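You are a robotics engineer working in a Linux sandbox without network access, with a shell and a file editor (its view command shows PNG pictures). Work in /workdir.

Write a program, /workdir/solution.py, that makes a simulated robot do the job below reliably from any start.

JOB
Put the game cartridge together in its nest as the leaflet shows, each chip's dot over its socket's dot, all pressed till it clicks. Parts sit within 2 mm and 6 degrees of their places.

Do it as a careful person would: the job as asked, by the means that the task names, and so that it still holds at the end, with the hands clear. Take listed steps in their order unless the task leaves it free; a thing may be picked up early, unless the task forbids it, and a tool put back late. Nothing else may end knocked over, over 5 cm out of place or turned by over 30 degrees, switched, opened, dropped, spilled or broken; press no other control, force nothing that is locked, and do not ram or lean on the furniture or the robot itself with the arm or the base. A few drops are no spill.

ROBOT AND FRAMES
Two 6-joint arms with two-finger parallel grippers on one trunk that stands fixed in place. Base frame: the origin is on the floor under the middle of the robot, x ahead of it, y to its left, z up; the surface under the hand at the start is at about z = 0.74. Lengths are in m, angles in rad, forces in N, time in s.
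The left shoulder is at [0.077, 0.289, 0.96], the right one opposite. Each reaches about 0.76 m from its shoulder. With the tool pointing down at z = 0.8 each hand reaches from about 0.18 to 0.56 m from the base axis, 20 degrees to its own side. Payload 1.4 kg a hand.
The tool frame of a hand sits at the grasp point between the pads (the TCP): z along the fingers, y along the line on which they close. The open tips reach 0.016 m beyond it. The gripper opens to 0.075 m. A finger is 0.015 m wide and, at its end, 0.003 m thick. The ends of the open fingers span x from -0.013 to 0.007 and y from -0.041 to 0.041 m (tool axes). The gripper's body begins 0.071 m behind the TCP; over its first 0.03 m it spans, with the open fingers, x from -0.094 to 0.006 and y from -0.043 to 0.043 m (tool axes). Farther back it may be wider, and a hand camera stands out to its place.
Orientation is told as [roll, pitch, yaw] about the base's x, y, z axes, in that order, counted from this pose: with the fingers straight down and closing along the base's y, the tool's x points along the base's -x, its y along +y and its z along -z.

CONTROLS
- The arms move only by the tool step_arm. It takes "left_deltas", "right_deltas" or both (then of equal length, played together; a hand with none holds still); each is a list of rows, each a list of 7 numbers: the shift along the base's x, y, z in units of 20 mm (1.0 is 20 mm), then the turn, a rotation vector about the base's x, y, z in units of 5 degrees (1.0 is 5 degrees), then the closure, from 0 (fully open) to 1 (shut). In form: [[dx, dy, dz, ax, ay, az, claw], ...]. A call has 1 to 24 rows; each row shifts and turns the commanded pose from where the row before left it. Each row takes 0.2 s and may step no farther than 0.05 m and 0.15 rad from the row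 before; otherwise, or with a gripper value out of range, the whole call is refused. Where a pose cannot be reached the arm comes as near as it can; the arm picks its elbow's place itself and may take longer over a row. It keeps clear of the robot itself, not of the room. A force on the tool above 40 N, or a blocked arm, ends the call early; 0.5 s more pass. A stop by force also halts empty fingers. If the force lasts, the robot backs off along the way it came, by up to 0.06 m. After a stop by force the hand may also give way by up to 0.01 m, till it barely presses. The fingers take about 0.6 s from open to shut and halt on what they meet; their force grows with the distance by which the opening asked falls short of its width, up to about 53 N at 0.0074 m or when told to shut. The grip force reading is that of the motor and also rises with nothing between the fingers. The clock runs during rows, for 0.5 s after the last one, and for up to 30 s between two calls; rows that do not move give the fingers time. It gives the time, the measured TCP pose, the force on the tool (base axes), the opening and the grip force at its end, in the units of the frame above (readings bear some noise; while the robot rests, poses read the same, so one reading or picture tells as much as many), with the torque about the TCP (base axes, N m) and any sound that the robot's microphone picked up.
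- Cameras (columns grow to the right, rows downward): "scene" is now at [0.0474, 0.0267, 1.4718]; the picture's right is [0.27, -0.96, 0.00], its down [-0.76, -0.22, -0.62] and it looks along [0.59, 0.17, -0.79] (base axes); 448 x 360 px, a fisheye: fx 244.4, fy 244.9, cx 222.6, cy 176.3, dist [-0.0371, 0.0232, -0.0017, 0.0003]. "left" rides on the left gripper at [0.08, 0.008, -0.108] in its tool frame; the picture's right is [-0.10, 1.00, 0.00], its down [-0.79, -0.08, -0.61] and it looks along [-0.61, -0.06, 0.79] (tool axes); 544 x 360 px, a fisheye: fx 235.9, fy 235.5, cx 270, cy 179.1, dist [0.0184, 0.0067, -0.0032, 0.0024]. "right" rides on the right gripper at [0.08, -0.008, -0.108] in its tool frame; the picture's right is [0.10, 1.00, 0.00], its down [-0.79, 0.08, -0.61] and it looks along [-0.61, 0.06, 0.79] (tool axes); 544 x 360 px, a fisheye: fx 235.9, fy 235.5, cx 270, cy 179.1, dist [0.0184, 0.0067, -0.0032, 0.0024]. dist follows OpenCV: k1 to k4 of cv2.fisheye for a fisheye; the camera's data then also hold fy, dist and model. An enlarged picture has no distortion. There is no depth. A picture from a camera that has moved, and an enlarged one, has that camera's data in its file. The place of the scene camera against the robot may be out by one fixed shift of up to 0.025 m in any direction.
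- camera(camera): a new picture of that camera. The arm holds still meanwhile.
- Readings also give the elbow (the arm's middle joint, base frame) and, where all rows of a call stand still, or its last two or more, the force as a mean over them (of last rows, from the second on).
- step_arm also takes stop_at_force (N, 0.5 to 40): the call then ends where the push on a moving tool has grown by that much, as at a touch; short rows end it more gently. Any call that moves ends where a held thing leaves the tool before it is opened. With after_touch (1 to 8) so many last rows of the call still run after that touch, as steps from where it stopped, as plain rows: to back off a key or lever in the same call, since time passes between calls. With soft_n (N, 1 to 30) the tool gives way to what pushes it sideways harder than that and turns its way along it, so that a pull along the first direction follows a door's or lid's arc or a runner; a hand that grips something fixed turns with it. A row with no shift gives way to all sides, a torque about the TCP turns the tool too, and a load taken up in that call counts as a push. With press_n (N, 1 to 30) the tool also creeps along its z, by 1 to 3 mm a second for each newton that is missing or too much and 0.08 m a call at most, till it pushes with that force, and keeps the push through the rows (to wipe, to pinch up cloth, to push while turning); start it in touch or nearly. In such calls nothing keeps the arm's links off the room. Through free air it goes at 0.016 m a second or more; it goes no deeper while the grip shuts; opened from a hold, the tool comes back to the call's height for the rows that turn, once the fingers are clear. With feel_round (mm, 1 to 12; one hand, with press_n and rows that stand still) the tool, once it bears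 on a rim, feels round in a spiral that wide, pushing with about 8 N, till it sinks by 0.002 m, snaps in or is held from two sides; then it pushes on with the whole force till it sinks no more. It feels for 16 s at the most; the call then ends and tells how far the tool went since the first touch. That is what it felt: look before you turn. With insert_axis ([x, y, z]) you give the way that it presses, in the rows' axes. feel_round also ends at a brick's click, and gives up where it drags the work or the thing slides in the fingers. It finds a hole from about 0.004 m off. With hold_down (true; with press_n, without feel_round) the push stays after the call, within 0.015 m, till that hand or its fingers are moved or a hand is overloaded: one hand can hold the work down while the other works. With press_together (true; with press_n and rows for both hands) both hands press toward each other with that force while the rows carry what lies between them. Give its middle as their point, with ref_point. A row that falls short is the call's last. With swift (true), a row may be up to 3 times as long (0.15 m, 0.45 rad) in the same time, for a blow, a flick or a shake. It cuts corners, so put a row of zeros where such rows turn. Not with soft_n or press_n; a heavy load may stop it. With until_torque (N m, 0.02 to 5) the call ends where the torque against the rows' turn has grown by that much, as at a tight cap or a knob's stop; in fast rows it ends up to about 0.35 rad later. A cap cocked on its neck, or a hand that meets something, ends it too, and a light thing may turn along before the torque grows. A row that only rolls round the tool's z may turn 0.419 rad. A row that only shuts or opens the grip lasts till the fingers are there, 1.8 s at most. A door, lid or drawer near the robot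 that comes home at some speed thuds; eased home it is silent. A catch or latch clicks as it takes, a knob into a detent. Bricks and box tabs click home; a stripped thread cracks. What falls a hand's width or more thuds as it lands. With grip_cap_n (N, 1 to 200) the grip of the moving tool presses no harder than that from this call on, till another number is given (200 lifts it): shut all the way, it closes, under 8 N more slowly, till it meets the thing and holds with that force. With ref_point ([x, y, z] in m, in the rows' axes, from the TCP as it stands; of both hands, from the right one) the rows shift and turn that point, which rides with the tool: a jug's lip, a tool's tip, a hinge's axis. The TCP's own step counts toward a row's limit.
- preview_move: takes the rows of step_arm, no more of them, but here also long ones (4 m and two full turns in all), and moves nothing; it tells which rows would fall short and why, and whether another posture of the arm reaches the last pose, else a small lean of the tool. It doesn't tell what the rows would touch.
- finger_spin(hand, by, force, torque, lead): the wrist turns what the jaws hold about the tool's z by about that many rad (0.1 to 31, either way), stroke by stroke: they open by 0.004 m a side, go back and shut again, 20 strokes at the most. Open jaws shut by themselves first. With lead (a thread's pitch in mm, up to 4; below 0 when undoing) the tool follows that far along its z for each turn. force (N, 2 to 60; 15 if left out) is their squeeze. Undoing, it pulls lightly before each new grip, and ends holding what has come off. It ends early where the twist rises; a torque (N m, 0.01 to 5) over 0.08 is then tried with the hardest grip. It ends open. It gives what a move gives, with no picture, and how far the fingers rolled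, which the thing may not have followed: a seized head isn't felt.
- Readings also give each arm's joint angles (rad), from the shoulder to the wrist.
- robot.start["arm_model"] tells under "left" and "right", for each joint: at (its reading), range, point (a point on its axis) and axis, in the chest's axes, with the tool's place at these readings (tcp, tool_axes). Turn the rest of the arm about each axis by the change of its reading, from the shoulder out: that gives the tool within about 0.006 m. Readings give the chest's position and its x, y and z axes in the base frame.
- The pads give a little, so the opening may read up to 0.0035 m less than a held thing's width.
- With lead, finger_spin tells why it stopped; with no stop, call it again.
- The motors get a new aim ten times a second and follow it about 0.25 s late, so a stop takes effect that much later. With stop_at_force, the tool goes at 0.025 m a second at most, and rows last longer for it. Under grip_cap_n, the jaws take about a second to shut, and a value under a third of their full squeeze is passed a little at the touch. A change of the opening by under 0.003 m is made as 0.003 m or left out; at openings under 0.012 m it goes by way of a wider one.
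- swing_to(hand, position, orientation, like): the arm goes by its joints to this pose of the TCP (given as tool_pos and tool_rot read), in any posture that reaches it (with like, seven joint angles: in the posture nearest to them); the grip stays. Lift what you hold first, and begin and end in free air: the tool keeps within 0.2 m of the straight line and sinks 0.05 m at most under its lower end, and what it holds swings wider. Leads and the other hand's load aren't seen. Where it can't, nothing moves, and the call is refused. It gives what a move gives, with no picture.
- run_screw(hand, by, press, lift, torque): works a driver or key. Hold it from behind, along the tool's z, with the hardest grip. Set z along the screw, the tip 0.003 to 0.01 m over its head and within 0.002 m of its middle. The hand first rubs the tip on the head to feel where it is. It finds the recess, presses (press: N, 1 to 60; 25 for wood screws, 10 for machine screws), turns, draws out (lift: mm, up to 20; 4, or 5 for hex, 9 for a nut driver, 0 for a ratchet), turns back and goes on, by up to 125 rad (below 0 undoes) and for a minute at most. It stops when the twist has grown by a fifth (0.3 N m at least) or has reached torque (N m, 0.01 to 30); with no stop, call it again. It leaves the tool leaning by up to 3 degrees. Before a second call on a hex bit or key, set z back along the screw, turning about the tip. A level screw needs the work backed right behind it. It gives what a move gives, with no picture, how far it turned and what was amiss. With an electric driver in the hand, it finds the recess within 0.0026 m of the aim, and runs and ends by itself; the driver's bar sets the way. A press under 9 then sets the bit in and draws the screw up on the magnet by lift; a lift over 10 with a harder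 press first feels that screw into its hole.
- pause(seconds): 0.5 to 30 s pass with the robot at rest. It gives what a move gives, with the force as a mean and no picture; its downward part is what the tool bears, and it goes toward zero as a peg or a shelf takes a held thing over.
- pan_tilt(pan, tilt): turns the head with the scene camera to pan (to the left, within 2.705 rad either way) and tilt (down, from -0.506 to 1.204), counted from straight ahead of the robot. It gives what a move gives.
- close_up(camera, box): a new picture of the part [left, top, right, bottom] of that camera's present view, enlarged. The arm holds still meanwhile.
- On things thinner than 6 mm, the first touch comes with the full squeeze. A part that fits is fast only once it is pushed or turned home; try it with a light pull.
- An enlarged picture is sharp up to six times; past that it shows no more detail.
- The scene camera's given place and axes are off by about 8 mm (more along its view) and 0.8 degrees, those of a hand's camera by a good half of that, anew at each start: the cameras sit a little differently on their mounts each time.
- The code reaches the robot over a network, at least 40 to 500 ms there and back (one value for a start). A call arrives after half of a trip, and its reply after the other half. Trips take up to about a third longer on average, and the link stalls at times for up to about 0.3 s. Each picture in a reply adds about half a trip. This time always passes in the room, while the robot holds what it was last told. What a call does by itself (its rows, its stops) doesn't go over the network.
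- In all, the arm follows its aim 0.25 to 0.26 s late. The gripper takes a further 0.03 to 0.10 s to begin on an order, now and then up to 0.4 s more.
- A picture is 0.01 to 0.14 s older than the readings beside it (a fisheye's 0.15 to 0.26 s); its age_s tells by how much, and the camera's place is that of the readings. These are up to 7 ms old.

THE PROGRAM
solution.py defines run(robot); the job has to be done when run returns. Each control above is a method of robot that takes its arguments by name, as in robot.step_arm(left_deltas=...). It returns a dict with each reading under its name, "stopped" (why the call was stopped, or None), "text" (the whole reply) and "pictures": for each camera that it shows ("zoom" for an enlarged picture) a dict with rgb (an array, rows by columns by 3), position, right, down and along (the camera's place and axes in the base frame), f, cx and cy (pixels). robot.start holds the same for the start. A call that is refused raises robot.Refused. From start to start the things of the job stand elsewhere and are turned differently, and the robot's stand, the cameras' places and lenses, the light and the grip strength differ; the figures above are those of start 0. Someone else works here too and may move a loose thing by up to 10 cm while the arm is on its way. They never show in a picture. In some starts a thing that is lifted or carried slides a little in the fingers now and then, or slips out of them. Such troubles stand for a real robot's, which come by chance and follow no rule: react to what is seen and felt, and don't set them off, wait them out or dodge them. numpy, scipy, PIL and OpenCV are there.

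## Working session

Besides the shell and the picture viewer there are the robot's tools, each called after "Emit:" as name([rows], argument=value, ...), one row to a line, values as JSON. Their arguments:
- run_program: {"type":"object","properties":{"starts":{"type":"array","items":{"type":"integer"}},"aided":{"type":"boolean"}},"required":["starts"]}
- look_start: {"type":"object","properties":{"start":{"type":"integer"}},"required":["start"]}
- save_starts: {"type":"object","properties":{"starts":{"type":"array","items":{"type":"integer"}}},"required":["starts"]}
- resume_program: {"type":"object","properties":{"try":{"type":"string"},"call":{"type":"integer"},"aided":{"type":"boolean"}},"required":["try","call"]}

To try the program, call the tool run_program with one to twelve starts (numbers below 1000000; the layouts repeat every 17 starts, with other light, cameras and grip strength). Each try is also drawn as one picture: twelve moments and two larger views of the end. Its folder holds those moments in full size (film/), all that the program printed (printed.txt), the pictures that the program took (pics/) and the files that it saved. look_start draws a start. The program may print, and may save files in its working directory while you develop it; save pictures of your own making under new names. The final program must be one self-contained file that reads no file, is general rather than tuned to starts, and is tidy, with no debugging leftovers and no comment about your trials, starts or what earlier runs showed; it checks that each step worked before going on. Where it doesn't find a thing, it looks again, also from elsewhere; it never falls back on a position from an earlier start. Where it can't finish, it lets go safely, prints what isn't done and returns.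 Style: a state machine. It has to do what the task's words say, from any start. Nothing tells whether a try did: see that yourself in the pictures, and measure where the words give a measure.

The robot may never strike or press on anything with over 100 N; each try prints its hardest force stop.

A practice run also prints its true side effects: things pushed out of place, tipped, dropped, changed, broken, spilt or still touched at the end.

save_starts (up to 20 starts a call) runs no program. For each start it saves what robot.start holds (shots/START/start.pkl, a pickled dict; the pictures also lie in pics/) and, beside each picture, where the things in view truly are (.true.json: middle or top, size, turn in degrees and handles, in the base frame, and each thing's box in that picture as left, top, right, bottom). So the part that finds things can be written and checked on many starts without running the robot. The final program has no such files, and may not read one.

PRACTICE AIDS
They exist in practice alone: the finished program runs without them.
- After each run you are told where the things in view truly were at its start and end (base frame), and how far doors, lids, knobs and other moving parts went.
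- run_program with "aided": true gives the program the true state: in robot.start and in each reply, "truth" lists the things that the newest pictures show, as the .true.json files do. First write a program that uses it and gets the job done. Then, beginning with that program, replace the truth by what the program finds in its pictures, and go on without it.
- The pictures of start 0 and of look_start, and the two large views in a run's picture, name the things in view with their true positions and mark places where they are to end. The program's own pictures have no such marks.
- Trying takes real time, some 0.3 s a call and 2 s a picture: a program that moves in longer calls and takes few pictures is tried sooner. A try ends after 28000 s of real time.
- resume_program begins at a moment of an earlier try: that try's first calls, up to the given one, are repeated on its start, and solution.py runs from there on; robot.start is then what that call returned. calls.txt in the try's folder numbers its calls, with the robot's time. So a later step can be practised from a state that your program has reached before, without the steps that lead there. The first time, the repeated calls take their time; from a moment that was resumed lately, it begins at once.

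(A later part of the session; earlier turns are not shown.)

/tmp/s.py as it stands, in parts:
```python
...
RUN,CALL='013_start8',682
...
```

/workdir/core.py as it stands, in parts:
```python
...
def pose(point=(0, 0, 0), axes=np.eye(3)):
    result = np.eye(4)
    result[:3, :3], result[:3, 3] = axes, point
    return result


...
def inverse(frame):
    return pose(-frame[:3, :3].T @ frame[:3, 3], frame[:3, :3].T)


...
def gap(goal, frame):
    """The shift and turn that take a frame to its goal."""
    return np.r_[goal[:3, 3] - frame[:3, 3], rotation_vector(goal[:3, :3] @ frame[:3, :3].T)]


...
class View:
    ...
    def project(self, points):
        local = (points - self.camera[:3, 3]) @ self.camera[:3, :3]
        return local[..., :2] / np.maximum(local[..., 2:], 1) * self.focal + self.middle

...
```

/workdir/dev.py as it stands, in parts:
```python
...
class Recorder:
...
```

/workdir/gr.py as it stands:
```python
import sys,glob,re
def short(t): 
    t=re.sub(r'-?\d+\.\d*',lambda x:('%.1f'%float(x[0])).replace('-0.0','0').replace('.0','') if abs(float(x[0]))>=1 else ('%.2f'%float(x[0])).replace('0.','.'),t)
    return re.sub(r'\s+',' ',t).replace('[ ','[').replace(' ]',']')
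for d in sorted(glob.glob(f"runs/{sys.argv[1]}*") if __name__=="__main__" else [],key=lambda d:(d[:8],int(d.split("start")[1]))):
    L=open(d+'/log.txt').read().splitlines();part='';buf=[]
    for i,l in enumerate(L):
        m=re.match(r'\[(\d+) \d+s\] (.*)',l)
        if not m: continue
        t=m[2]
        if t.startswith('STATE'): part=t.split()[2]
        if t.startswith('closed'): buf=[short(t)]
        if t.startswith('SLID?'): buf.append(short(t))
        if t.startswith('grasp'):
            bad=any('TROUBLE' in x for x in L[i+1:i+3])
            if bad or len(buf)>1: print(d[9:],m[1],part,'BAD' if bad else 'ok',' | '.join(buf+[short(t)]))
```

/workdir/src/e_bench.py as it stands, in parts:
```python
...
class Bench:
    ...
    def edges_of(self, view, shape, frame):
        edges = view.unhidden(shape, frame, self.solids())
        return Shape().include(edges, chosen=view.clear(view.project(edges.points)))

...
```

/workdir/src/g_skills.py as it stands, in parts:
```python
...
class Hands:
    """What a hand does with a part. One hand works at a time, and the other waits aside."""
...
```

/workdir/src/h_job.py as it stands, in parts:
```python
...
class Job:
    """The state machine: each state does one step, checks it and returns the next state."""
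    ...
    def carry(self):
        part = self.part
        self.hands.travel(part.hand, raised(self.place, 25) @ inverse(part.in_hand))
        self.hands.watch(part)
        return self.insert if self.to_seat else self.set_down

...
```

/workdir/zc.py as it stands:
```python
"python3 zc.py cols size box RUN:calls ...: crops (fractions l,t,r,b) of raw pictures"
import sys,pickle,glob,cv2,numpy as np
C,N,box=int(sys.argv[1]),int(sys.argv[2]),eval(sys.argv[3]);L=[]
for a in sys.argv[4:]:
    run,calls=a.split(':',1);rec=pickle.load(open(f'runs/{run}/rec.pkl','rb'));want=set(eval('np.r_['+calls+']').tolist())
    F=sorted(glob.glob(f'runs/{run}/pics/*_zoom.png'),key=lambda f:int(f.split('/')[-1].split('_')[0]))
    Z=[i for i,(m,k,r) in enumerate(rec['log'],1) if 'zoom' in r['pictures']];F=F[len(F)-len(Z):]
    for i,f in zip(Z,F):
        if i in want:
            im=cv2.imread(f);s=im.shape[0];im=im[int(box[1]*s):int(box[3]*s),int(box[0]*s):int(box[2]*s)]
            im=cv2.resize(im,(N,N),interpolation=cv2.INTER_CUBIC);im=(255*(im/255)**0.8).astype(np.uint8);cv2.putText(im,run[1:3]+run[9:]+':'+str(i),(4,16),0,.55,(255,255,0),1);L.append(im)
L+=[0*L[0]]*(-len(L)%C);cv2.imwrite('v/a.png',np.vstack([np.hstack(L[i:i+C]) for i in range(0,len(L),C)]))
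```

View /workdir/v/a.png

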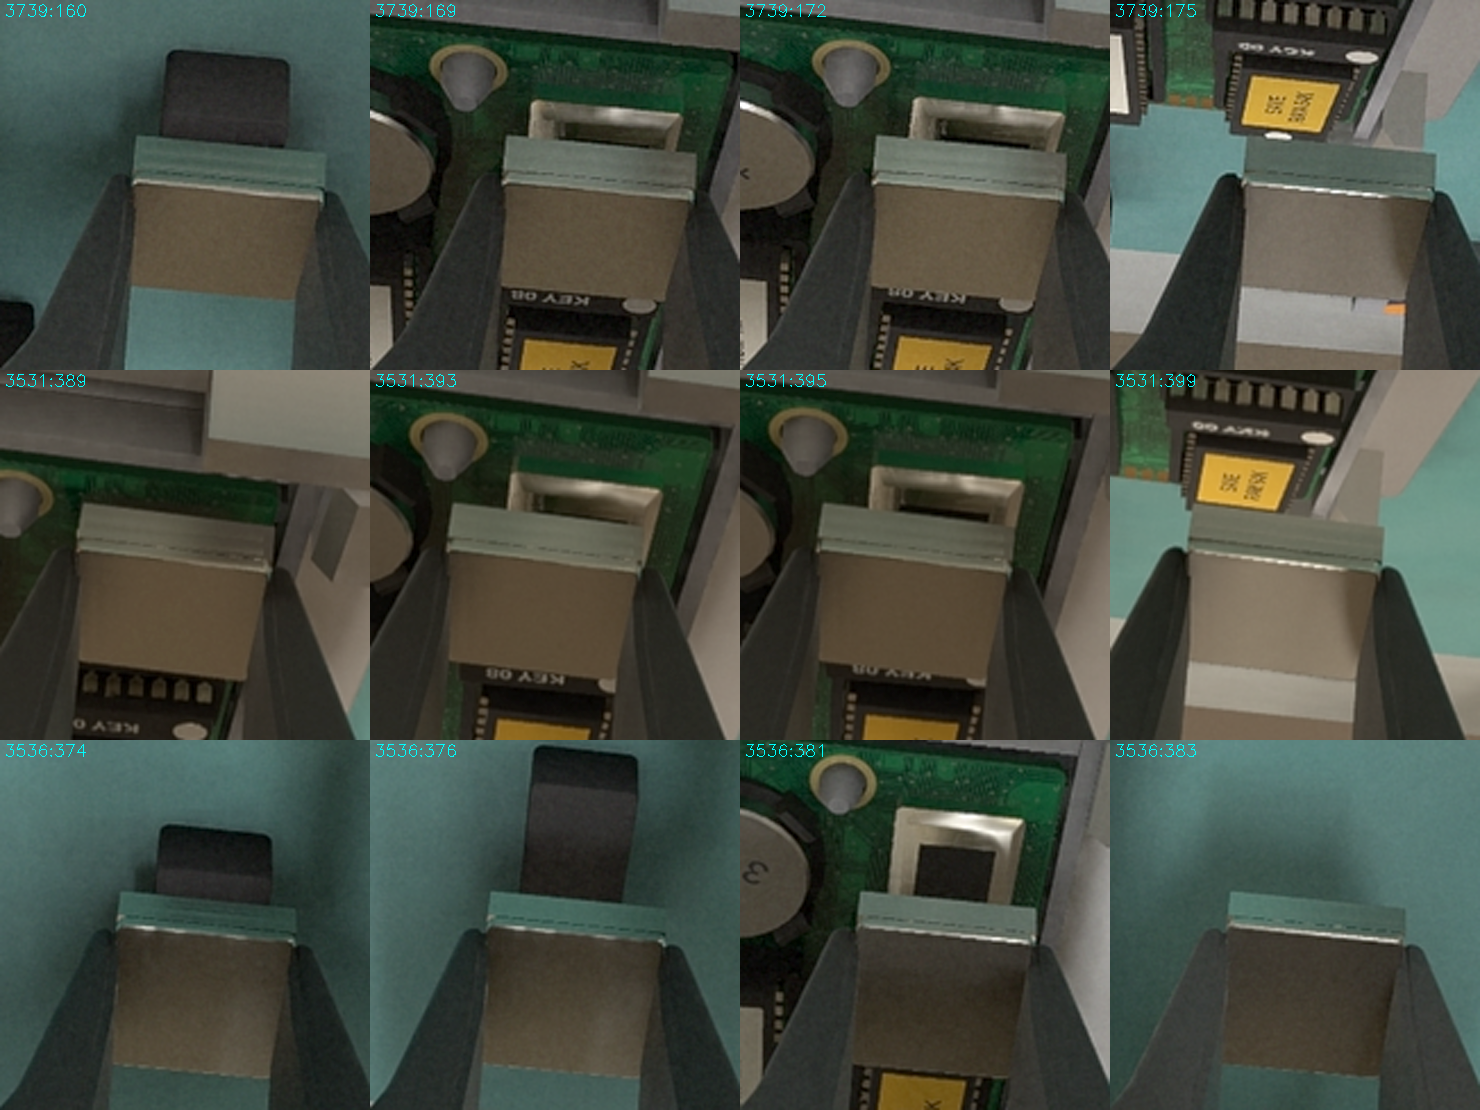

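```bash
cd /workdir && python3 - <<'E'
import glob,re,numpy as np
from gr import short
n=0
for d in sorted(glob.glob('runs/02[24]_*')+glob.glob('runs/035_*')+glob.glob('runs/019_*')):
    L=[re.match(r'\[(\d+) \d+s\] (.*)',l) for l in open(d+'/log.txt')];L=[(int(m[1]),m[2]) for m in L if m];part='';q=None;prev=None;last=None
    for i,(k,t) in enumerate(L):
        if t.startswith('STATE'): part=t.split()[2]
        if t.startswith('SLID?'): q=(k,t);n+=1
        if t.startswith(('watch','grasp')): prev,last=last,k
        if t.startswith('SLID ['): print(d[6:],prev,k,part,short(t)[5:],'|',short(q[1])[6:] if q and q[0]==k else '')
print(n)
E
```

```text
19_start13 509 512 tin [-.09 .00 -.76 .04 -2.6 -.02] | .60 [1, 1, .03, .97] 1
19_start13 512 515 tin [-.07 -.00 -.74 .02 -2.8 .20] | .50 [.97, .97, .97, .97] 1
19_start13 515 517 tin [.06 .02 1.6 -.08 5.5 .59] | .50 [.88, .93, .88, .93] .97
19_start3 270 273 coin [.52 -.03 -.13 .03 -7.6 .15] | .52 [.74, .74, .74, .74] .94
19_start9 296 299 save [.85 -.05 .61 -.01 .04 -.03] | 
19_start9 572 576 front [-.81 -.01 3.2 -.00 -2.4 -.09] | .44 [.90, .90, .90, .43] .97
22_start10 236 238 coin [.09 .05 -.61 .08 -2.6 .19] | .52 [.77, .77, .77, .77] .86
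22_start11 565 570 tin [-.03 -.01 1.4 -.03 1.2 .25] | .55 [1, 1, .98, .98] .98
22_start12 255 257 coin [.24 -.05 -.37 -.07 -4.3 -.20] | .59 [.87, .87, .87, .87] .98
22_start4 475 480 front [-.16 -.11 3.8 .29 -3.4 -.25] | .36 [.93, .93, .93, .40] .90
24_start21 345 347 coin [.25 -.03 -.92 .03 -2.7 .07] | .63 [.96, .83, .96, .83, .83] .82
24_start22 439 441 tin [-.29 -.00 -.69 -.32 -.94 -1.3] | .74 [1, 1, 1, 1, 1] .97
24_start24 263 266 coin [.30 -.00 -.93 .13 -3.8 .36] | .58 [.85, .85, .85, .85, .85] .75
24_start26 394 396 tin [.66 .02 1.3 .07 6.6 .55] | .54 [.98, .98, .98, 1, 1] .90
24_start27 287 289 coin [.09 .01 -.59 .00 -4 .02] | .49 [.76, .76, .76, .76, .76] .92
24_start28 484 488 tin [.10 -.00 -.80 -.03 -1.9 -.08] | .63 [.96, .62, .83, .98, .83] .98
35_start29 306 309 tin [.10 -.01 1.4 .02 2.1 .12] | .50 [.92, .92, .92, .65, .65] 1
35_start30 274 276 coin [.39 .02 .28 .05 -8.7 .21] | .56 [.54, .71, .75, .75, .54] .89
35_start30 278 280 coin [-.33 -.02 -.52 -.15 4.4 .28] | .58 [.78, .78, .85, .85, .78] .80
35_start31 393 395 tin [5.6 .18 7.9 .68 22.4 1.9] | .74 [.71, 1, .97, 1, .82] .97
35_start31 395 399 tin [4 .00 3.3 .37 2.1 .59] | .40 [.47, .49, .43, .46, .34] .97
35_start31 399 401 tin [4 .19 1.8 2.1 15.5 2.5] | .24 [.39, .33, .50, .32, .30] .92
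35_start36 306 310 coin [.19 .00 .97 .05 -8.7 .09] | .54 [.54, .68, .54, .68, .54] .75
35_start36 376 381 tin [-.11 -.01 1 .12 -15.8 .76] | .55 [.79, .79, .79, .93, .93] 1
35_start38 352 354 coin [.56 .06 -2.2 -.04 -1 -.05] | .49 [.85, .85, .85, .85, .85] .68
35_start38 431 433 tin [.02 -.00 -.68 -.03 1.9 1.2] | .67 [1, 1, 1, 1, .64] 1
139
```

```bash
cd /workdir && python3 zc.py 6 255 .34,.44,.60,.70 019_start13:509,512 019_start3:270,273 022_start10:236,238 022_start11:565,570 022_start12:255,257 024_start21:345,347 024_start24:263,266 024_start26:394,396 035_start29:306,309 035_start30:274,276 035_start36:306,310 035_start38:352,354
```

```text
(no output)
```

View /workdir/v/a.png

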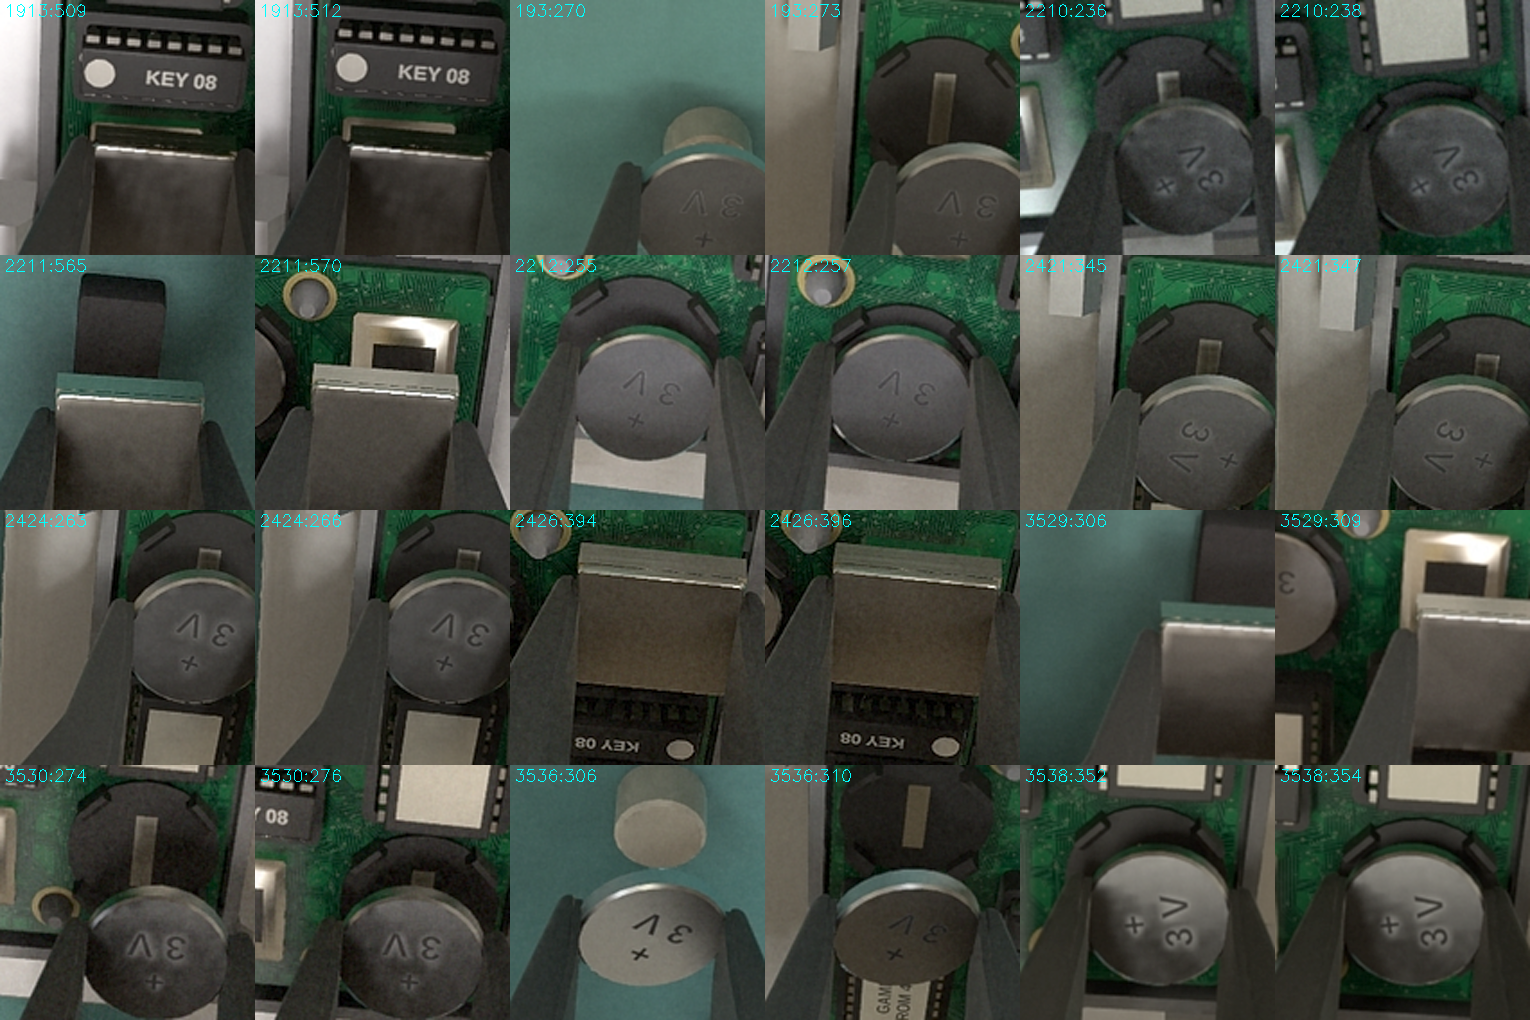

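```bash
cd /workdir && nproc && cat > rpl.py <<'E'
"replay helper: load(RUN, sol) -> module S, play(upto)"
import sys,pickle,glob,cv2,numpy as np,importlib.util,io,contextlib
cv2.setNumThreads(1)
class End(BaseException):pass
def load(run,sol):
    rec=pickle.load(open(f'runs/{run}/rec.pkl','rb'))
    spec=importlib.util.spec_from_file_location('sol',sol);S=importlib.util.module_from_spec(spec);spec.loader.exec_module(S)
    FILES=sorted(glob.glob(f'runs/{run}/pics/*_zoom.png'),key=lambda f:int(f.split('/')[-1].split('_')[0]))
    def play(upto=9999):
        class Rep:
            start=rec['start'];Refused=RuntimeError;k=0
            def __getattr__(s,m):
                def call(**kw):
                    if s.k>=len(rec['log']) or s.k>upto: raise End
                    mm,_,r=rec['log'][s.k];s.k+=1
                    if mm!=m: print('diverged',run,s.k,file=sys.stderr);raise End
                    r=dict(r);r['pictures']={c:{**p,'rgb':cv2.imread(FILES.pop(0))[...,::-1].copy()} for c,p in r['pictures'].items()}
                    return r
                return call
        S.STATE['draw']=S.STATE['draw'] or (lambda *a:0)
        try:
            with contextlib.redirect_stdout(io.StringIO()): S.Job(S.Recorder(Rep())).run()
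        except End:pass
    return S,play
E
cat > t7.py <<'E'
import sys,numpy as np
from rpl import load
run=sys.argv[1];S,play=load(run,f'sol{run[:3]}.py');out=[]
fih=S.Hands.find_in_hand
def f(self,view,part):
    before=part.pose.copy();edges=self.bench.edges_of(view,part.shape,part.pose);q=fih(self,view,part)
    m=part.pose@S.inverse(before);g=S.gap(part.pose,before)
    if len(edges.points) and np.linalg.norm(g[:3])+np.linalg.norm(g[3:])*part.size[0]/2>1:
        ends=edges.points[np.argsort(view.project(edges.points)[:,1])[[0,-1]]]
        out.append(f"{run} {S.STATE['n']} {part.name} {(view.project(S.carry(m,ends))-view.project(ends))[:,1].round(1)}")
    return q
S.Hands.find_in_hand=f;play();print('\n'.join(out))
E
time (echo 019_start13 019_start3 019_start9 022_start10 022_start11 022_start12 022_start4 024_start21 024_start22 024_start24 024_start26 024_start27 024_start28 035_start29 035_start30 035_start31 035_start36 035_start38 | tr ' ' '\n' | OMP_NUM_THREADS=1 OPENBLAS_NUM_THREADS=1 timeout 570 xargs -P $(nproc) -n1 python3 t7.py 2>&1 | sort)
```

```text
2
                                                    ~~~~~~~~~~~~~~~~~~~~~~~~~~~~^^
                                                    ~~~~~~~~~~~~~~~~~~~~~~~~~~~~^^
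                                                    ~~~~~~~~~~~~~~~~~~~~~~~~~~~~^^
                                                    ~~~~~~~~~~~~~~~~~~~~~~~~~~~~^^
                                                    ~~~~~~~~~~~~~~~~~~~~~~~~~~~~^^
                                                    ~~~~~~~~~~~~~~~~~~~~~~~~~~~~^^
                                                    ~~~~~~~~~~~~~~~~~~~~~~~~~~~~^^
                           ~~~~^^
                           ~~~~^^
                           ~~~~^^
                           ~~~~^^
                           ~~~~^^
                           ~~~~^^
                           ~~~~^^
           ~~~~~~~~~~~~~^^^^^^^^^^^^
           ~~~~~~~~~~~~~^^^^^^^^^^^^
           ~~~~~~~~~~~~~^^^^^^^^^^^^
           ~~~~~~~~~~~~~^^^^^^^^^^^^
           ~~~~~~~~~~~~~^^^^^^^^^^^^
           ~~~~~~~~~~~~~^^^^^^^^^^^^
           ~~~~~~~~~~~~~^^^^^^^^^^^^
    S.Hands.find_in_hand=f;play();print('\n'.join(out))
    S.Hands.find_in_hand=f;play();print('\n'.join(out))
    S.Hands.find_in_hand=f;play();print('\n'.join(out))
    S.Hands.find_in_hand=f;play();print('\n'.join(out))
    S.Hands.find_in_hand=f;play();print('\n'.join(out))
    S.Hands.find_in_hand=f;play();print('\n'.join(out))
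    S.Hands.find_in_hand=f;play();print('\n'.join(out))
    if not self.close_on(part, grip):
    if not self.close_on(part, grip):
    if not self.close_on(part, grip):
    if not self.close_on(part, grip):
    if not self.close_on(part, grip):
    if not self.close_on(part, grip):
    if not self.close_on(part, grip):
    quality = self.find_in_hand(self.bench.look(arm), part, doubt, 1)
    quality = self.find_in_hand(self.bench.look(arm), part, doubt, 1)
    quality = self.find_in_hand(self.bench.look(arm), part, doubt, 1)
    quality = self.find_in_hand(self.bench.look(arm), part, doubt, 1)
    quality = self.find_in_hand(self.bench.look(arm), part, doubt, 1)
    quality = self.find_in_hand(self.bench.look(arm), part, doubt, 1)
    quality = self.find_in_hand(self.bench.look(arm), part, doubt, 1)
    self.hands.pick(self.part, self.grip)
    self.hands.pick(self.part, self.grip)
    self.hands.pick(self.part, self.grip)
    self.hands.pick(self.part, self.grip)
    self.hands.pick(self.part, self.grip)
    self.hands.pick(self.part, self.grip)
    self.hands.pick(self.part, self.grip)
    state = state()
    state = state()
    state = state()
    state = state()
    state = state()
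    state = state()
    state = state()
    with contextlib.redirect_stdout(io.StringIO()): S.Job(S.Recorder(Rep())).run()
    with contextlib.redirect_stdout(io.StringIO()): S.Job(S.Recorder(Rep())).run()
    with contextlib.redirect_stdout(io.StringIO()): S.Job(S.Recorder(Rep())).run()
    with contextlib.redirect_stdout(io.StringIO()): S.Job(S.Recorder(Rep())).run()
    with contextlib.redirect_stdout(io.StringIO()): S.Job(S.Recorder(Rep())).run()
    with contextlib.redirect_stdout(io.StringIO()): S.Job(S.Recorder(Rep())).run()
    with contextlib.redirect_stdout(io.StringIO()): S.Job(S.Recorder(Rep())).run()
    ~~~~~~~~~~~~~~~^^^^^^^^^^^^^^^^^^^^^^
    ~~~~~~~~~~~~~~~^^^^^^^^^^^^^^^^^^^^^^
    ~~~~~~~~~~~~~~~^^^^^^^^^^^^^^^^^^^^^^
    ~~~~~~~~~~~~~~~^^^^^^^^^^^^^^^^^^^^^^
    ~~~~~~~~~~~~~~~^^^^^^^^^^^^^^^^^^^^^^
    ~~~~~~~~~~~~~~~^^^^^^^^^^^^^^^^^^^^^^
    ~~~~~~~~~~~~~~~^^^^^^^^^^^^^^^^^^^^^^
  File "/workdir/rpl.py", line 22, in play
  File "/workdir/rpl.py", line 22, in play
  File "/workdir/rpl.py", line 22, in play
  File "/workdir/rpl.py", line 22, in play
  File "/workdir/rpl.py", line 22, in play
  File "/workdir/rpl.py", line 22, in play
  File "/workdir/rpl.py", line 22, in play
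  File "/workdir/sol019.py", line 1434, in pick
  File "/workdir/sol019.py", line 1434, in pick
  File "/workdir/sol019.py", line 1434, in pick
  File "/workdir/sol019.py", line 1457, in close_on
  File "/workdir/sol019.py", line 1457, in close_on
  File "/workdir/sol019.py", line 1457, in close_on
  File "/workdir/sol019.py", line 1598, in run
  File "/workdir/sol019.py", line 1598, in run
  File "/workdir/sol019.py", line 1598, in run
  File "/workdir/sol019.py", line 1691, in pick
  File "/workdir/sol019.py", line 1691, in pick
  File "/workdir/sol019.py", line 1691, in pick
  File "/workdir/sol022.py", line 1451, in pick
  File "/workdir/sol022.py", line 1451, in pick
  File "/workdir/sol022.py", line 1451, in pick
  File "/workdir/sol022.py", line 1451, in pick
  File "/workdir/sol022.py", line 1474, in close_on
  File "/workdir/sol022.py", line 1474, in close_on
  File "/workdir/sol022.py", line 1474, in close_on
  File "/workdir/sol022.py", line 1474, in close_on
  File "/workdir/sol022.py", line 1615, in run
  File "/workdir/sol022.py", line 1615, in run
  File "/workdir/sol022.py", line 1615, in run
  File "/workdir/sol022.py", line 1615, in run
  File "/workdir/sol022.py", line 1708, in pick
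  File "/workdir/sol022.py", line 1708, in pick
  File "/workdir/sol022.py", line 1708, in pick
  File "/workdir/sol022.py", line 1708, in pick
  File "/workdir/t7.py", line 12, in <module>
  File "/workdir/t7.py", line 12, in <module>
  File "/workdir/t7.py", line 12, in <module>
  File "/workdir/t7.py", line 12, in <module>
  File "/workdir/t7.py", line 12, in <module>
  File "/workdir/t7.py", line 12, in <module>
  File "/workdir/t7.py", line 12, in <module>
024_start21 347 coin cell [-0.4  2.1]
024_start22 441 tin shield [2.4 2.5]
024_start24 266 coin cell [-1.2  1.7]
024_start26 396 tin shield [-0.1 -6.9]
024_start27 289 coin cell [-0.9  1.7]
024_start28 488 tin shield [-0.   1.7]
035_start29 309 tin shield [-2.  -3.9]
035_start30 276 coin cell [-6.8 -0.3]
035_start30 280 coin cell [4.7 1.6]
035_start31 395 tin shield [-20.9 -48.2]
035_start31 399 tin shield [-22.  -21.8]
035_start31 401 tin shield [ -6.9 -28.1]
035_start36 310 coin cell [-8.7  0.1]
035_start36 381 tin shield [-13.5   0.2]
035_start38 354 coin cell [2.1 3.6]
035_start38 433 tin shield [2.3 1.7]
Traceback (most recent call last):
Traceback (most recent call last):
Traceback (most recent call last):
Traceback (most recent call last):
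Traceback (most recent call last):
Traceback (most recent call last):
Traceback (most recent call last):
TypeError: f() takes 3 positional arguments but 5 were given
TypeError: f() takes 3 positional arguments but 5 were given
TypeError: f() takes 3 positional arguments but 5 were given
TypeError: f() takes 3 positional arguments but 5 were given
TypeError: f() takes 3 positional arguments but 5 were given
TypeError: f() takes 3 positional arguments but 5 were given
TypeError: f() takes 3 positional arguments but 5 were given
real	8m25.797s
user	15m52.245s
sys	0m19.581s
```

```bash
cd /workdir && ls && wc -l src/*.py && cat build.py
```

```text
al.py
allow.npy
an1.py
an10.py
an11.py
an12.py
an13.py
an14.py
an15.py
an16.py
an2.py
an3.py
an4.py
an5.py
an6.py
an7.py
an8.py
an9.py
ba.py
board.pkl
build.py
cache
ch.py
cl.py
col.py
core.py
crop.py
cum.py
cv.py
dev.py
dump.py
dv.py
e1.py
ed.py
exph.py
fingcam.pkl
fr.py
gr.py
gr2.py
hold.py
hunt.py
kin0.py
lg.py
log.txt
ls.py
m_board.py
m_fing.py
m_fing2.py
m_fing3.py
m_front.py
m_misc.py
m_nest.py
m_small.py
mat.py
mat2.py
mat3.py
mat4.py
mk.sh
mkcache.py
mkstate.py
mock.py
mont.py
nest.pkl
nud.py
off.py
pics
pl.py
pv.py
reg.py
rel.py
replay.py
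rp.py
rpl.py
rr.py
runs
rz.py
sh.py
shots
sl.py
sm.py
small.pkl
sol012.py
sol013.py
sol019.py
sol022.py
sol024.py
sol035.py
solution.py
src
src013
src019
src024
src035
st.py
start0
t1.py
t2.py
t3.py
t4.py
t5.py
t6.py
t7.py
v
x1.py
x2.py
x3.py
zc.py
   83 src/a_geometry.py
  217 src/b_shapes.py
  176 src/c_vision.py
  307 src/d_arm.py
  367 src/e_bench.py
  207 src/f_plan.py
  310 src/g_skills.py
  222 src/h_job.py
 1889 total
import glob,sys,re
src=''.join(open(f).read() for f in sorted(glob.glob('/workdir/src/[a-y]_*.py')))
open('/workdir/core.py','w').write(src.rstrip()+'\n')
if 'final' in sys.argv: src=re.sub(r'(?m)^ *note\(.*\n','',src)
if len(sys.argv)>1:
    open('/workdir/solution.py','w').write(src.rstrip()+'\n'+''.join('\n\n'+open(f).read() for f in sys.argv[1:] if f!='final'))
```

```bash
cd /workdir && cat src/g_skills.py
```

```text
# ---------------------------------------------------------------- handling the parts

GRIP_FORCE = 30
PRESS_FORCES = 8, 16, 22, 27, 32
HOVER = 3.5
LEAST_MATCH = 0.35


def level_axes(frame):
    return rotation((0, 0, yaw_of(frame) * DEG))


def tolerance(frame, across, along, height, tilt_deg, yaw_deg):
    """Scales a pose's error so that 1 is just good enough; x and y are the frame's, made level."""
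    limits = np.array([across, along, height, tilt_deg * DEG, tilt_deg * DEG, yaw_deg * DEG])
    return np.kron(np.eye(2), level_axes(frame).T) / limits[:, None]


def squeezed(in_hand):
    """A part's pose in the hand once the pads have centred it and turned its sides square to them."""
    side = np.abs(in_hand[1, :2]).argmax()
    normal = in_hand[:3, side] * np.sign(in_hand[1, side])
    return twist(np.r_[0, -in_hand[1, 3], 0, np.cross(normal, (0, 1, 0))], in_hand[:3, 3]) @ in_hand


class Grasp:
    """How the held part was taken, how it lay in the hand when last measured, and how well its picture matched."""

    def __init__(self, grip, in_hand, opening, quality):
        self.grip, self.in_hand, self.opening, self.quality = grip, in_hand, opening, quality


class Hands:
    """What a hand does with a part. One hand works at a time, and the other waits aside."""

    def __init__(self, bench, planner):
        self.bench, self.planner = bench, planner
        self.active = None
        self.grasp = self.goal = None

    @property
    def arms(self):
        return sorted(self.bench.arms, key=lambda arm: arm is not self.active)

    # Getting about

    def within_reach(self, arm, frame, most, bend=0.7):
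        """The pose, drawn toward the shoulder as far as it takes to keep the elbow bent, at most by so much."""
        inward = (carry(arm.footing(), arm.chain.pivots[0]) - frame[:3, 3]) * (1, 1, 0)
        goals = [pose(shift * inward / np.linalg.norm(inward)) @ frame for shift in np.linspace(0, most, 5)]
        angles, reached = arm.solve(goals)
        return goals[(np.minimum(angles[:, 2], bend) * reached).argmax()]

    def rise(self, arm, height=TRAVEL_HEIGHT, bend=0.7):
        short = height - arm.tips[2, 3]
        way = max(short, 12)
        return short < 4 or arm.move(self.within_reach(arm, raised(arm.tips, way), way, bend), speed=80)

    def park(self, arm):
        """Takes a hand away from the tray. Tells whether it got there."""
        aside = hand_pose((270, 400 if arm.side == "left" else -400, 930), 0, 0)
        for height in 75, 90, 60:
            self.rise(arm, height, 0.9)
            if arm.move(arm.footing() @ aside, speed=200):
                self.active = None if self.active is arm else self.active
                return True
        return False

    def go(self, arm, goal, speed):
        if not arm.move(goal, speed):
            raise Trouble("the arm did not get there")

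    def travel(self, arm, goal, opening=None):
        """To a pose over the tray, above all that stands on it, with the other arm out of the way."""
        if self.active not in (None, arm) and not self.park(self.active):
            raise Trouble("the other arm is in the way")
        self.active, self.goal = arm, goal
        if not (self.rise(arm) and self.rise(arm)):
            raise Trouble("the hand did not rise")
        if opening is not None:
            arm.closure = 1 - min(opening, FULL_OPENING) / FULL_OPENING
        self.go(arm, self.within_reach(arm, raised(goal, max(0, TRAVEL_HEIGHT - goal[2, 3])), 24), 150)

    def sight(self, arm, box=NEAR_BOX):
        view = self.bench.look(arm, box)
        if not view.registered:
            raise Trouble("the hand's camera shows nothing known")
        return view

    def steer(self, arm, observe, limits, tries):
        """Looks and corrects till the hand is where observe() wants it, or no step would help.

        Returns the scaled error.
        """
        for attempt in range(tries + 1):
            wanted = gap(observe(), arm.tips)
            error = np.linalg.norm(limits @ wanted)
            step, left_over = arm.best_step(wanted, limits)
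            note("steer", wanted * U, left_over, error)
            if error < 1 + 0.07 * attempt or attempt == tries or (attempt and left_over > 0.85 * error):
                return error
            if not arm.nudge(step):
                raise Trouble("the arm was stopped")

    def line_up(self, arm, observe, limits, good_enough):
        """Comes down to the pose that observe() gives, anew from above if it ends too far off."""
        for approach in range(3):
            if approach:
                self.go(arm, raised(observe(), 10), 40)
            self.go(arm, raised(observe(), 1), 40)
            if self.steer(arm, observe, limits, 7) < good_enough + 0.5 * approach:
                return
        raise Trouble("the hand does not line up")

    def land(self, arm, observe, limits, depth):
        """Lines the hand up on the shoulder's arc through the pose that observe() gives, and sinks past it."""
        slant = arm.slant()
        limits = limits.copy()
        limits[[0, 1, 3, 4, 5], 2] -= limits[[0, 1, 3, 4, 5]] @ slant
        goal = None

        def hover():
            nonlocal goal
            goal = observe()
            return twist(HOVER * slant, goal[:3, 3]) @ goal

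        self.line_up(arm, hover, limits, 1.9)
        arm.sink(arm.tips[2, 3] - goal[2, 3] + depth)

    # Taking a part

    def pick(self, part, grip):
        arm, bench, located = grip.arm, self.bench, part.pose

        def observe(height):
            part.pose = located
            if bench.refit(self.sight(arm, WIDE_BOX), part) < LEAST_MATCH:
                raise Trouble("it is not where it was")
            return raised(part.pose @ grip.tips, height)

        room = self.planner.room(part.pose @ grip.tips, grip.width, part)
        along, aside, clear = 1.3 if part.is_round else 1.8, max(0.6, 0.15 * room), part.grip_depth + 4.5
        self.travel(arm, raised(part.pose @ grip.tips, 25), grip.width + room)
        self.line_up(arm, lambda: observe(clear), tolerance(part.pose @ grip.tips, 2, aside, 3, 2.5, 3), 2)
        self.go(arm, part.pose @ grip.tips, 20)
        if self.steer(arm, lambda: observe(0), tolerance(arm.tips, along, aside, part.grip_play, 2.5, 3), 10) > 2:
            raise Trouble("the fingers do not get round it")
        if not self.close_on(part, grip):
            part.hand = None
            arm.set_opening(grip.width + room)
            raise Trouble("the fingers did not take it well")
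        self.go(arm, raised(arm.tips, 14), 40)
        self.watch(part)

    def close_on(self, part, grip):
        """Shuts the fingers and measures how the part lies in them. Tells whether the grip is good."""
        arm, before, resting = grip.arm, grip.arm.tips, part.pose
        arm.emptied = part.measured = part.clicked = False
        arm.set_opening(0, grip_cap_n=GRIP_FORCE)
        note("closed", arm.opening, gap(before, resting @ grip.tips) * U, gap(arm.tips, before) * U)
        if not -2.4 < arm.opening - grip.width < 0.3:
            return False

        # The hand may give way as it shuts, with the part or without it, and may turn it or not.
        way = gap(arm.tips, before)[:3]
        part.taken_from = resting
        part.hand, part.in_hand = arm, squeezed(inverse(arm.tips) @ pose(way / 2) @ resting)
        turn = gap(arm.tips @ part.in_hand, resting)[3:]
        doubt = spread((0.55, 0.3, 0.3), (0.5, 0.6, 1), level_axes(arm.tips))
        slide = way - arm.tips[:3, 1] * (way @ arm.tips[:3, 1])
        doubt[:3, :3] += np.outer(slide, slide) / 4
        doubt[3:, 3:] += np.outer(turn, turn) / 2
        view = self.bench.look(arm)
        edges = self.bench.edges_of(view, part.shape, part.pose)
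        turns = [twist(np.r_[0, 0, 0, 0, 0, yaw * DEG], part.top) for yaw in range(-4, 5, 2)]
        fit = self.take_best(part, view.fit(edges, part.top, doubt, reaches=(10, 7, 5, 4, 3, 2, 2)),
                             [view.fit(edges, part.top, doubt, guess) for guess in view.search(edges, turns, 5, 0.4)])
        self.grasp = Grasp(grip, part.in_hand, arm.opening, fit.quality)
        note("grasp", fit.quality, gap(arm.tips, part.pose @ grip.tips) * U, gap(part.pose, resting) * U)
        off = gap(arm.tips, part.pose @ grip.tips)
        return fit.quality > LEAST_MATCH and np.hypot(*off[:2]) < 3.2 and abs(off[2]) < part.grip_play + 1.1

    def take_best(self, part, expected, others):
        """Corrects the held part's pose by the expected fit, unless another is clearly better."""
        fit = max([expected] + [other for other in others if other.matched > 1.2 * expected.matched],
                  key=lambda fit: fit.matched * (1 - 0.25 * np.linalg.norm(rotation_vector(fit.motion[:3, :3]))))
        if fit.quality > LEAST_MATCH:
            part.pose = fit.motion @ part.pose
            part.in_hand = inverse(part.hand.tips) @ part.pose
        return fit

    def find_in_hand(self, view, part):
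        """Measures the held part's pose, also if it has slid. Tells how well it matches."""
        tips = part.hand.tips
        edges = self.bench.edges_of(view, part.shape, part.pose)
        fit, others = view.fit(edges, part.top, spread((0.15, 0.1, 0.15), (0.3, 0.6, 0.3), tips[:3, :3])), []
        if fit.quality < 0.8 * self.grasp.quality:
            turns = [angle * DEG * tips[:3, 1] for angle in range(-32, 33, 8)]
            turns += [angle * DEG * tips[:3, 2] for angle in (-12, -8, -4, 4, 8, 12)]
            guesses = [twist(np.r_[0, 0, z, turn], tips[:3, 3]) for z in (-3, 0) for turn in turns]
            sliding = spread((0.7, 0.1, 4), (0.5, 3, 3), level_axes(tips))
            others = [view.fit(edges, part.top, sliding, guess)
                      for guess in [np.eye(4)] + view.search(edges, guesses, 10, 0.6, 4)]
            note("SLID?", fit.quality, [round(o.quality, 2) for o in others], self.grasp.quality)
        return self.take_best(part, fit, others).quality

    def holds(self, part):
        return part.hand is not None and not part.hand.emptied and part.hand.opening > self.grasp.opening - 2.5

    def watch(self, part):
        """Looks at the part in the hand, and at what lies beyond it."""
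        arm, grasp = part.hand, self.grasp
        if not self.holds(part):
            raise Trouble("it slipped out of the fingers")
        part.in_hand = grasp.in_hand
        view = self.bench.look(arm)
        quality = self.find_in_hand(view, part)
        slide = gap(part.in_hand, grasp.in_hand)
        note("watch", quality, slide * U)
        grasp.quality = max(quality, 0.95 * grasp.quality)
        extent = np.linalg.norm(slide[:3]) + np.linalg.norm(slide[3:]) * part.size[0] / 2
        if extent > 1:
            note("SLID", slide * U)
            grasp.in_hand = part.in_hand
        if extent > 3:
            raise Trouble("it slid in the fingers")
        return view

    # Putting it down

    def let_down(self, part, seat, aside):
        """Lines the part up over its seat and lowers it. Tells whether it got inside the rim."""
        def observe():
            if not self.watch(part).registered:
                raise Trouble("the hand's camera shows nothing known")
            return pose(level_axes(arm.tips) @ (*aside, part.rim - 0.4)) @ seat @ inverse(part.in_hand)

        arm, snaps = part.hand, self.bench.snaps
        self.land(arm, observe, tolerance(seat, 0.45, 0.45, 2.5, 2, 8 if part.is_round else 26 / part.radius), 5)
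        if self.bench.snaps == snaps:
            observe()
            if part.pressed_in_hand and np.hypot(*gap(part.pose, seat)[:2]) < 1.6:
                note("before", gap(part.pose, seat) * U)
                if not self.bear_down(arm, PRESS_FORCES[:-1]):
                    observe()
        part.clicked = self.bench.snaps > snaps
        if part.clicked:
            return True

        # The picture tells the part's distance only roughly: it may lie elsewhere on its line of sight.
        offset, ray = gap(part.pose, seat)[:3], part.top - (arm.tips @ arm.camera)[:3, 3]
        to_catch, to_rim = ((height - offset[2]) * ray / ray[2]
                            for height in (np.clip(offset[2], 0.3, part.catch), part.rim))
        against_inside = to_catch[2] ** 2 + (np.hypot(*(offset + to_catch)[:2]) / 0.7) ** 2
        against_rim = to_rim[2] ** 2 + (max(0, 1 - np.hypot(*(offset + to_rim)[:2])) / 0.4) ** 2 + 2
        note("landed", gap(part.pose, seat) * U, against_inside, against_rim)
        if against_inside < min(against_rim, 9):
            return True
        if not part.is_large and abs(to_rim[2]) < 4:
            self.grasp.in_hand = inverse(arm.tips) @ pose(0.6 * to_rim) @ part.pose
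        return False

    def set_down(self, part, place):
        arm = part.hand
        for height in 14, 5:
            self.bench.look(arm, WIDE_BOX)
            self.go(arm, raised(place, height) @ inverse(part.in_hand), 50)
        self.bench.look(arm, WIDE_BOX)
        arm.move(raised(place, -4) @ inverse(part.in_hand), speed=20, free=False)
        arm.push(3)
        registered = self.bench.look(arm, WIDE_BOX).registered
        note("set", gap(part.pose, place) * U)
        if registered and part.pose[2, 3] > place[2, 3] + 6:
            raise Trouble("something lies where it was to be put down")

    def release(self, part):
        arm = part.hand
        self.bench.carry_along(arm)
        width = self.grasp.opening + 0.8
        arm.push(0)
        arm.set_opening(max(width + self.planner.room(raised(arm.tips, 0.7), width, part, 0.3), 12.5))
        note("let go", arm.opening - width)
        part.hand, part.likely_at = None, part.pose[:3, 3]
        arm.move(raised(arm.tips, 16), speed=50)

    def bear_down(self, arm, forces):
        """Presses harder and harder till something clicks. Tells whether it did."""
        snaps = arm.snaps
        for force in forces:
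            if not arm.push(force) or arm.snaps > snaps:
                break
        note("bore", force, arm.reading[arm.side + "_wrist_force"])
        arm.push(0)
        return arm.snaps > snaps

    def press(self, part, seat):
        """Presses on a part with shut fingers."""
        arm, goal = self.planner.pressing_pose(part, seat, self.arms)

        def observe():
            self.sight(arm)
            return raised(goal, part.catch)

        self.travel(arm, raised(goal, 15), 0)
        snaps = arm.snaps
        self.land(arm, observe, tolerance(goal, *np.clip(part.size[:1] / 8, 0.9, 2).repeat(2), 2.5, 3, 6), 3)
        part.clicked |= arm.snaps > snaps or self.bear_down(arm, PRESS_FORCES)
        arm.move(raised(arm.tips, 16), speed=50)
```

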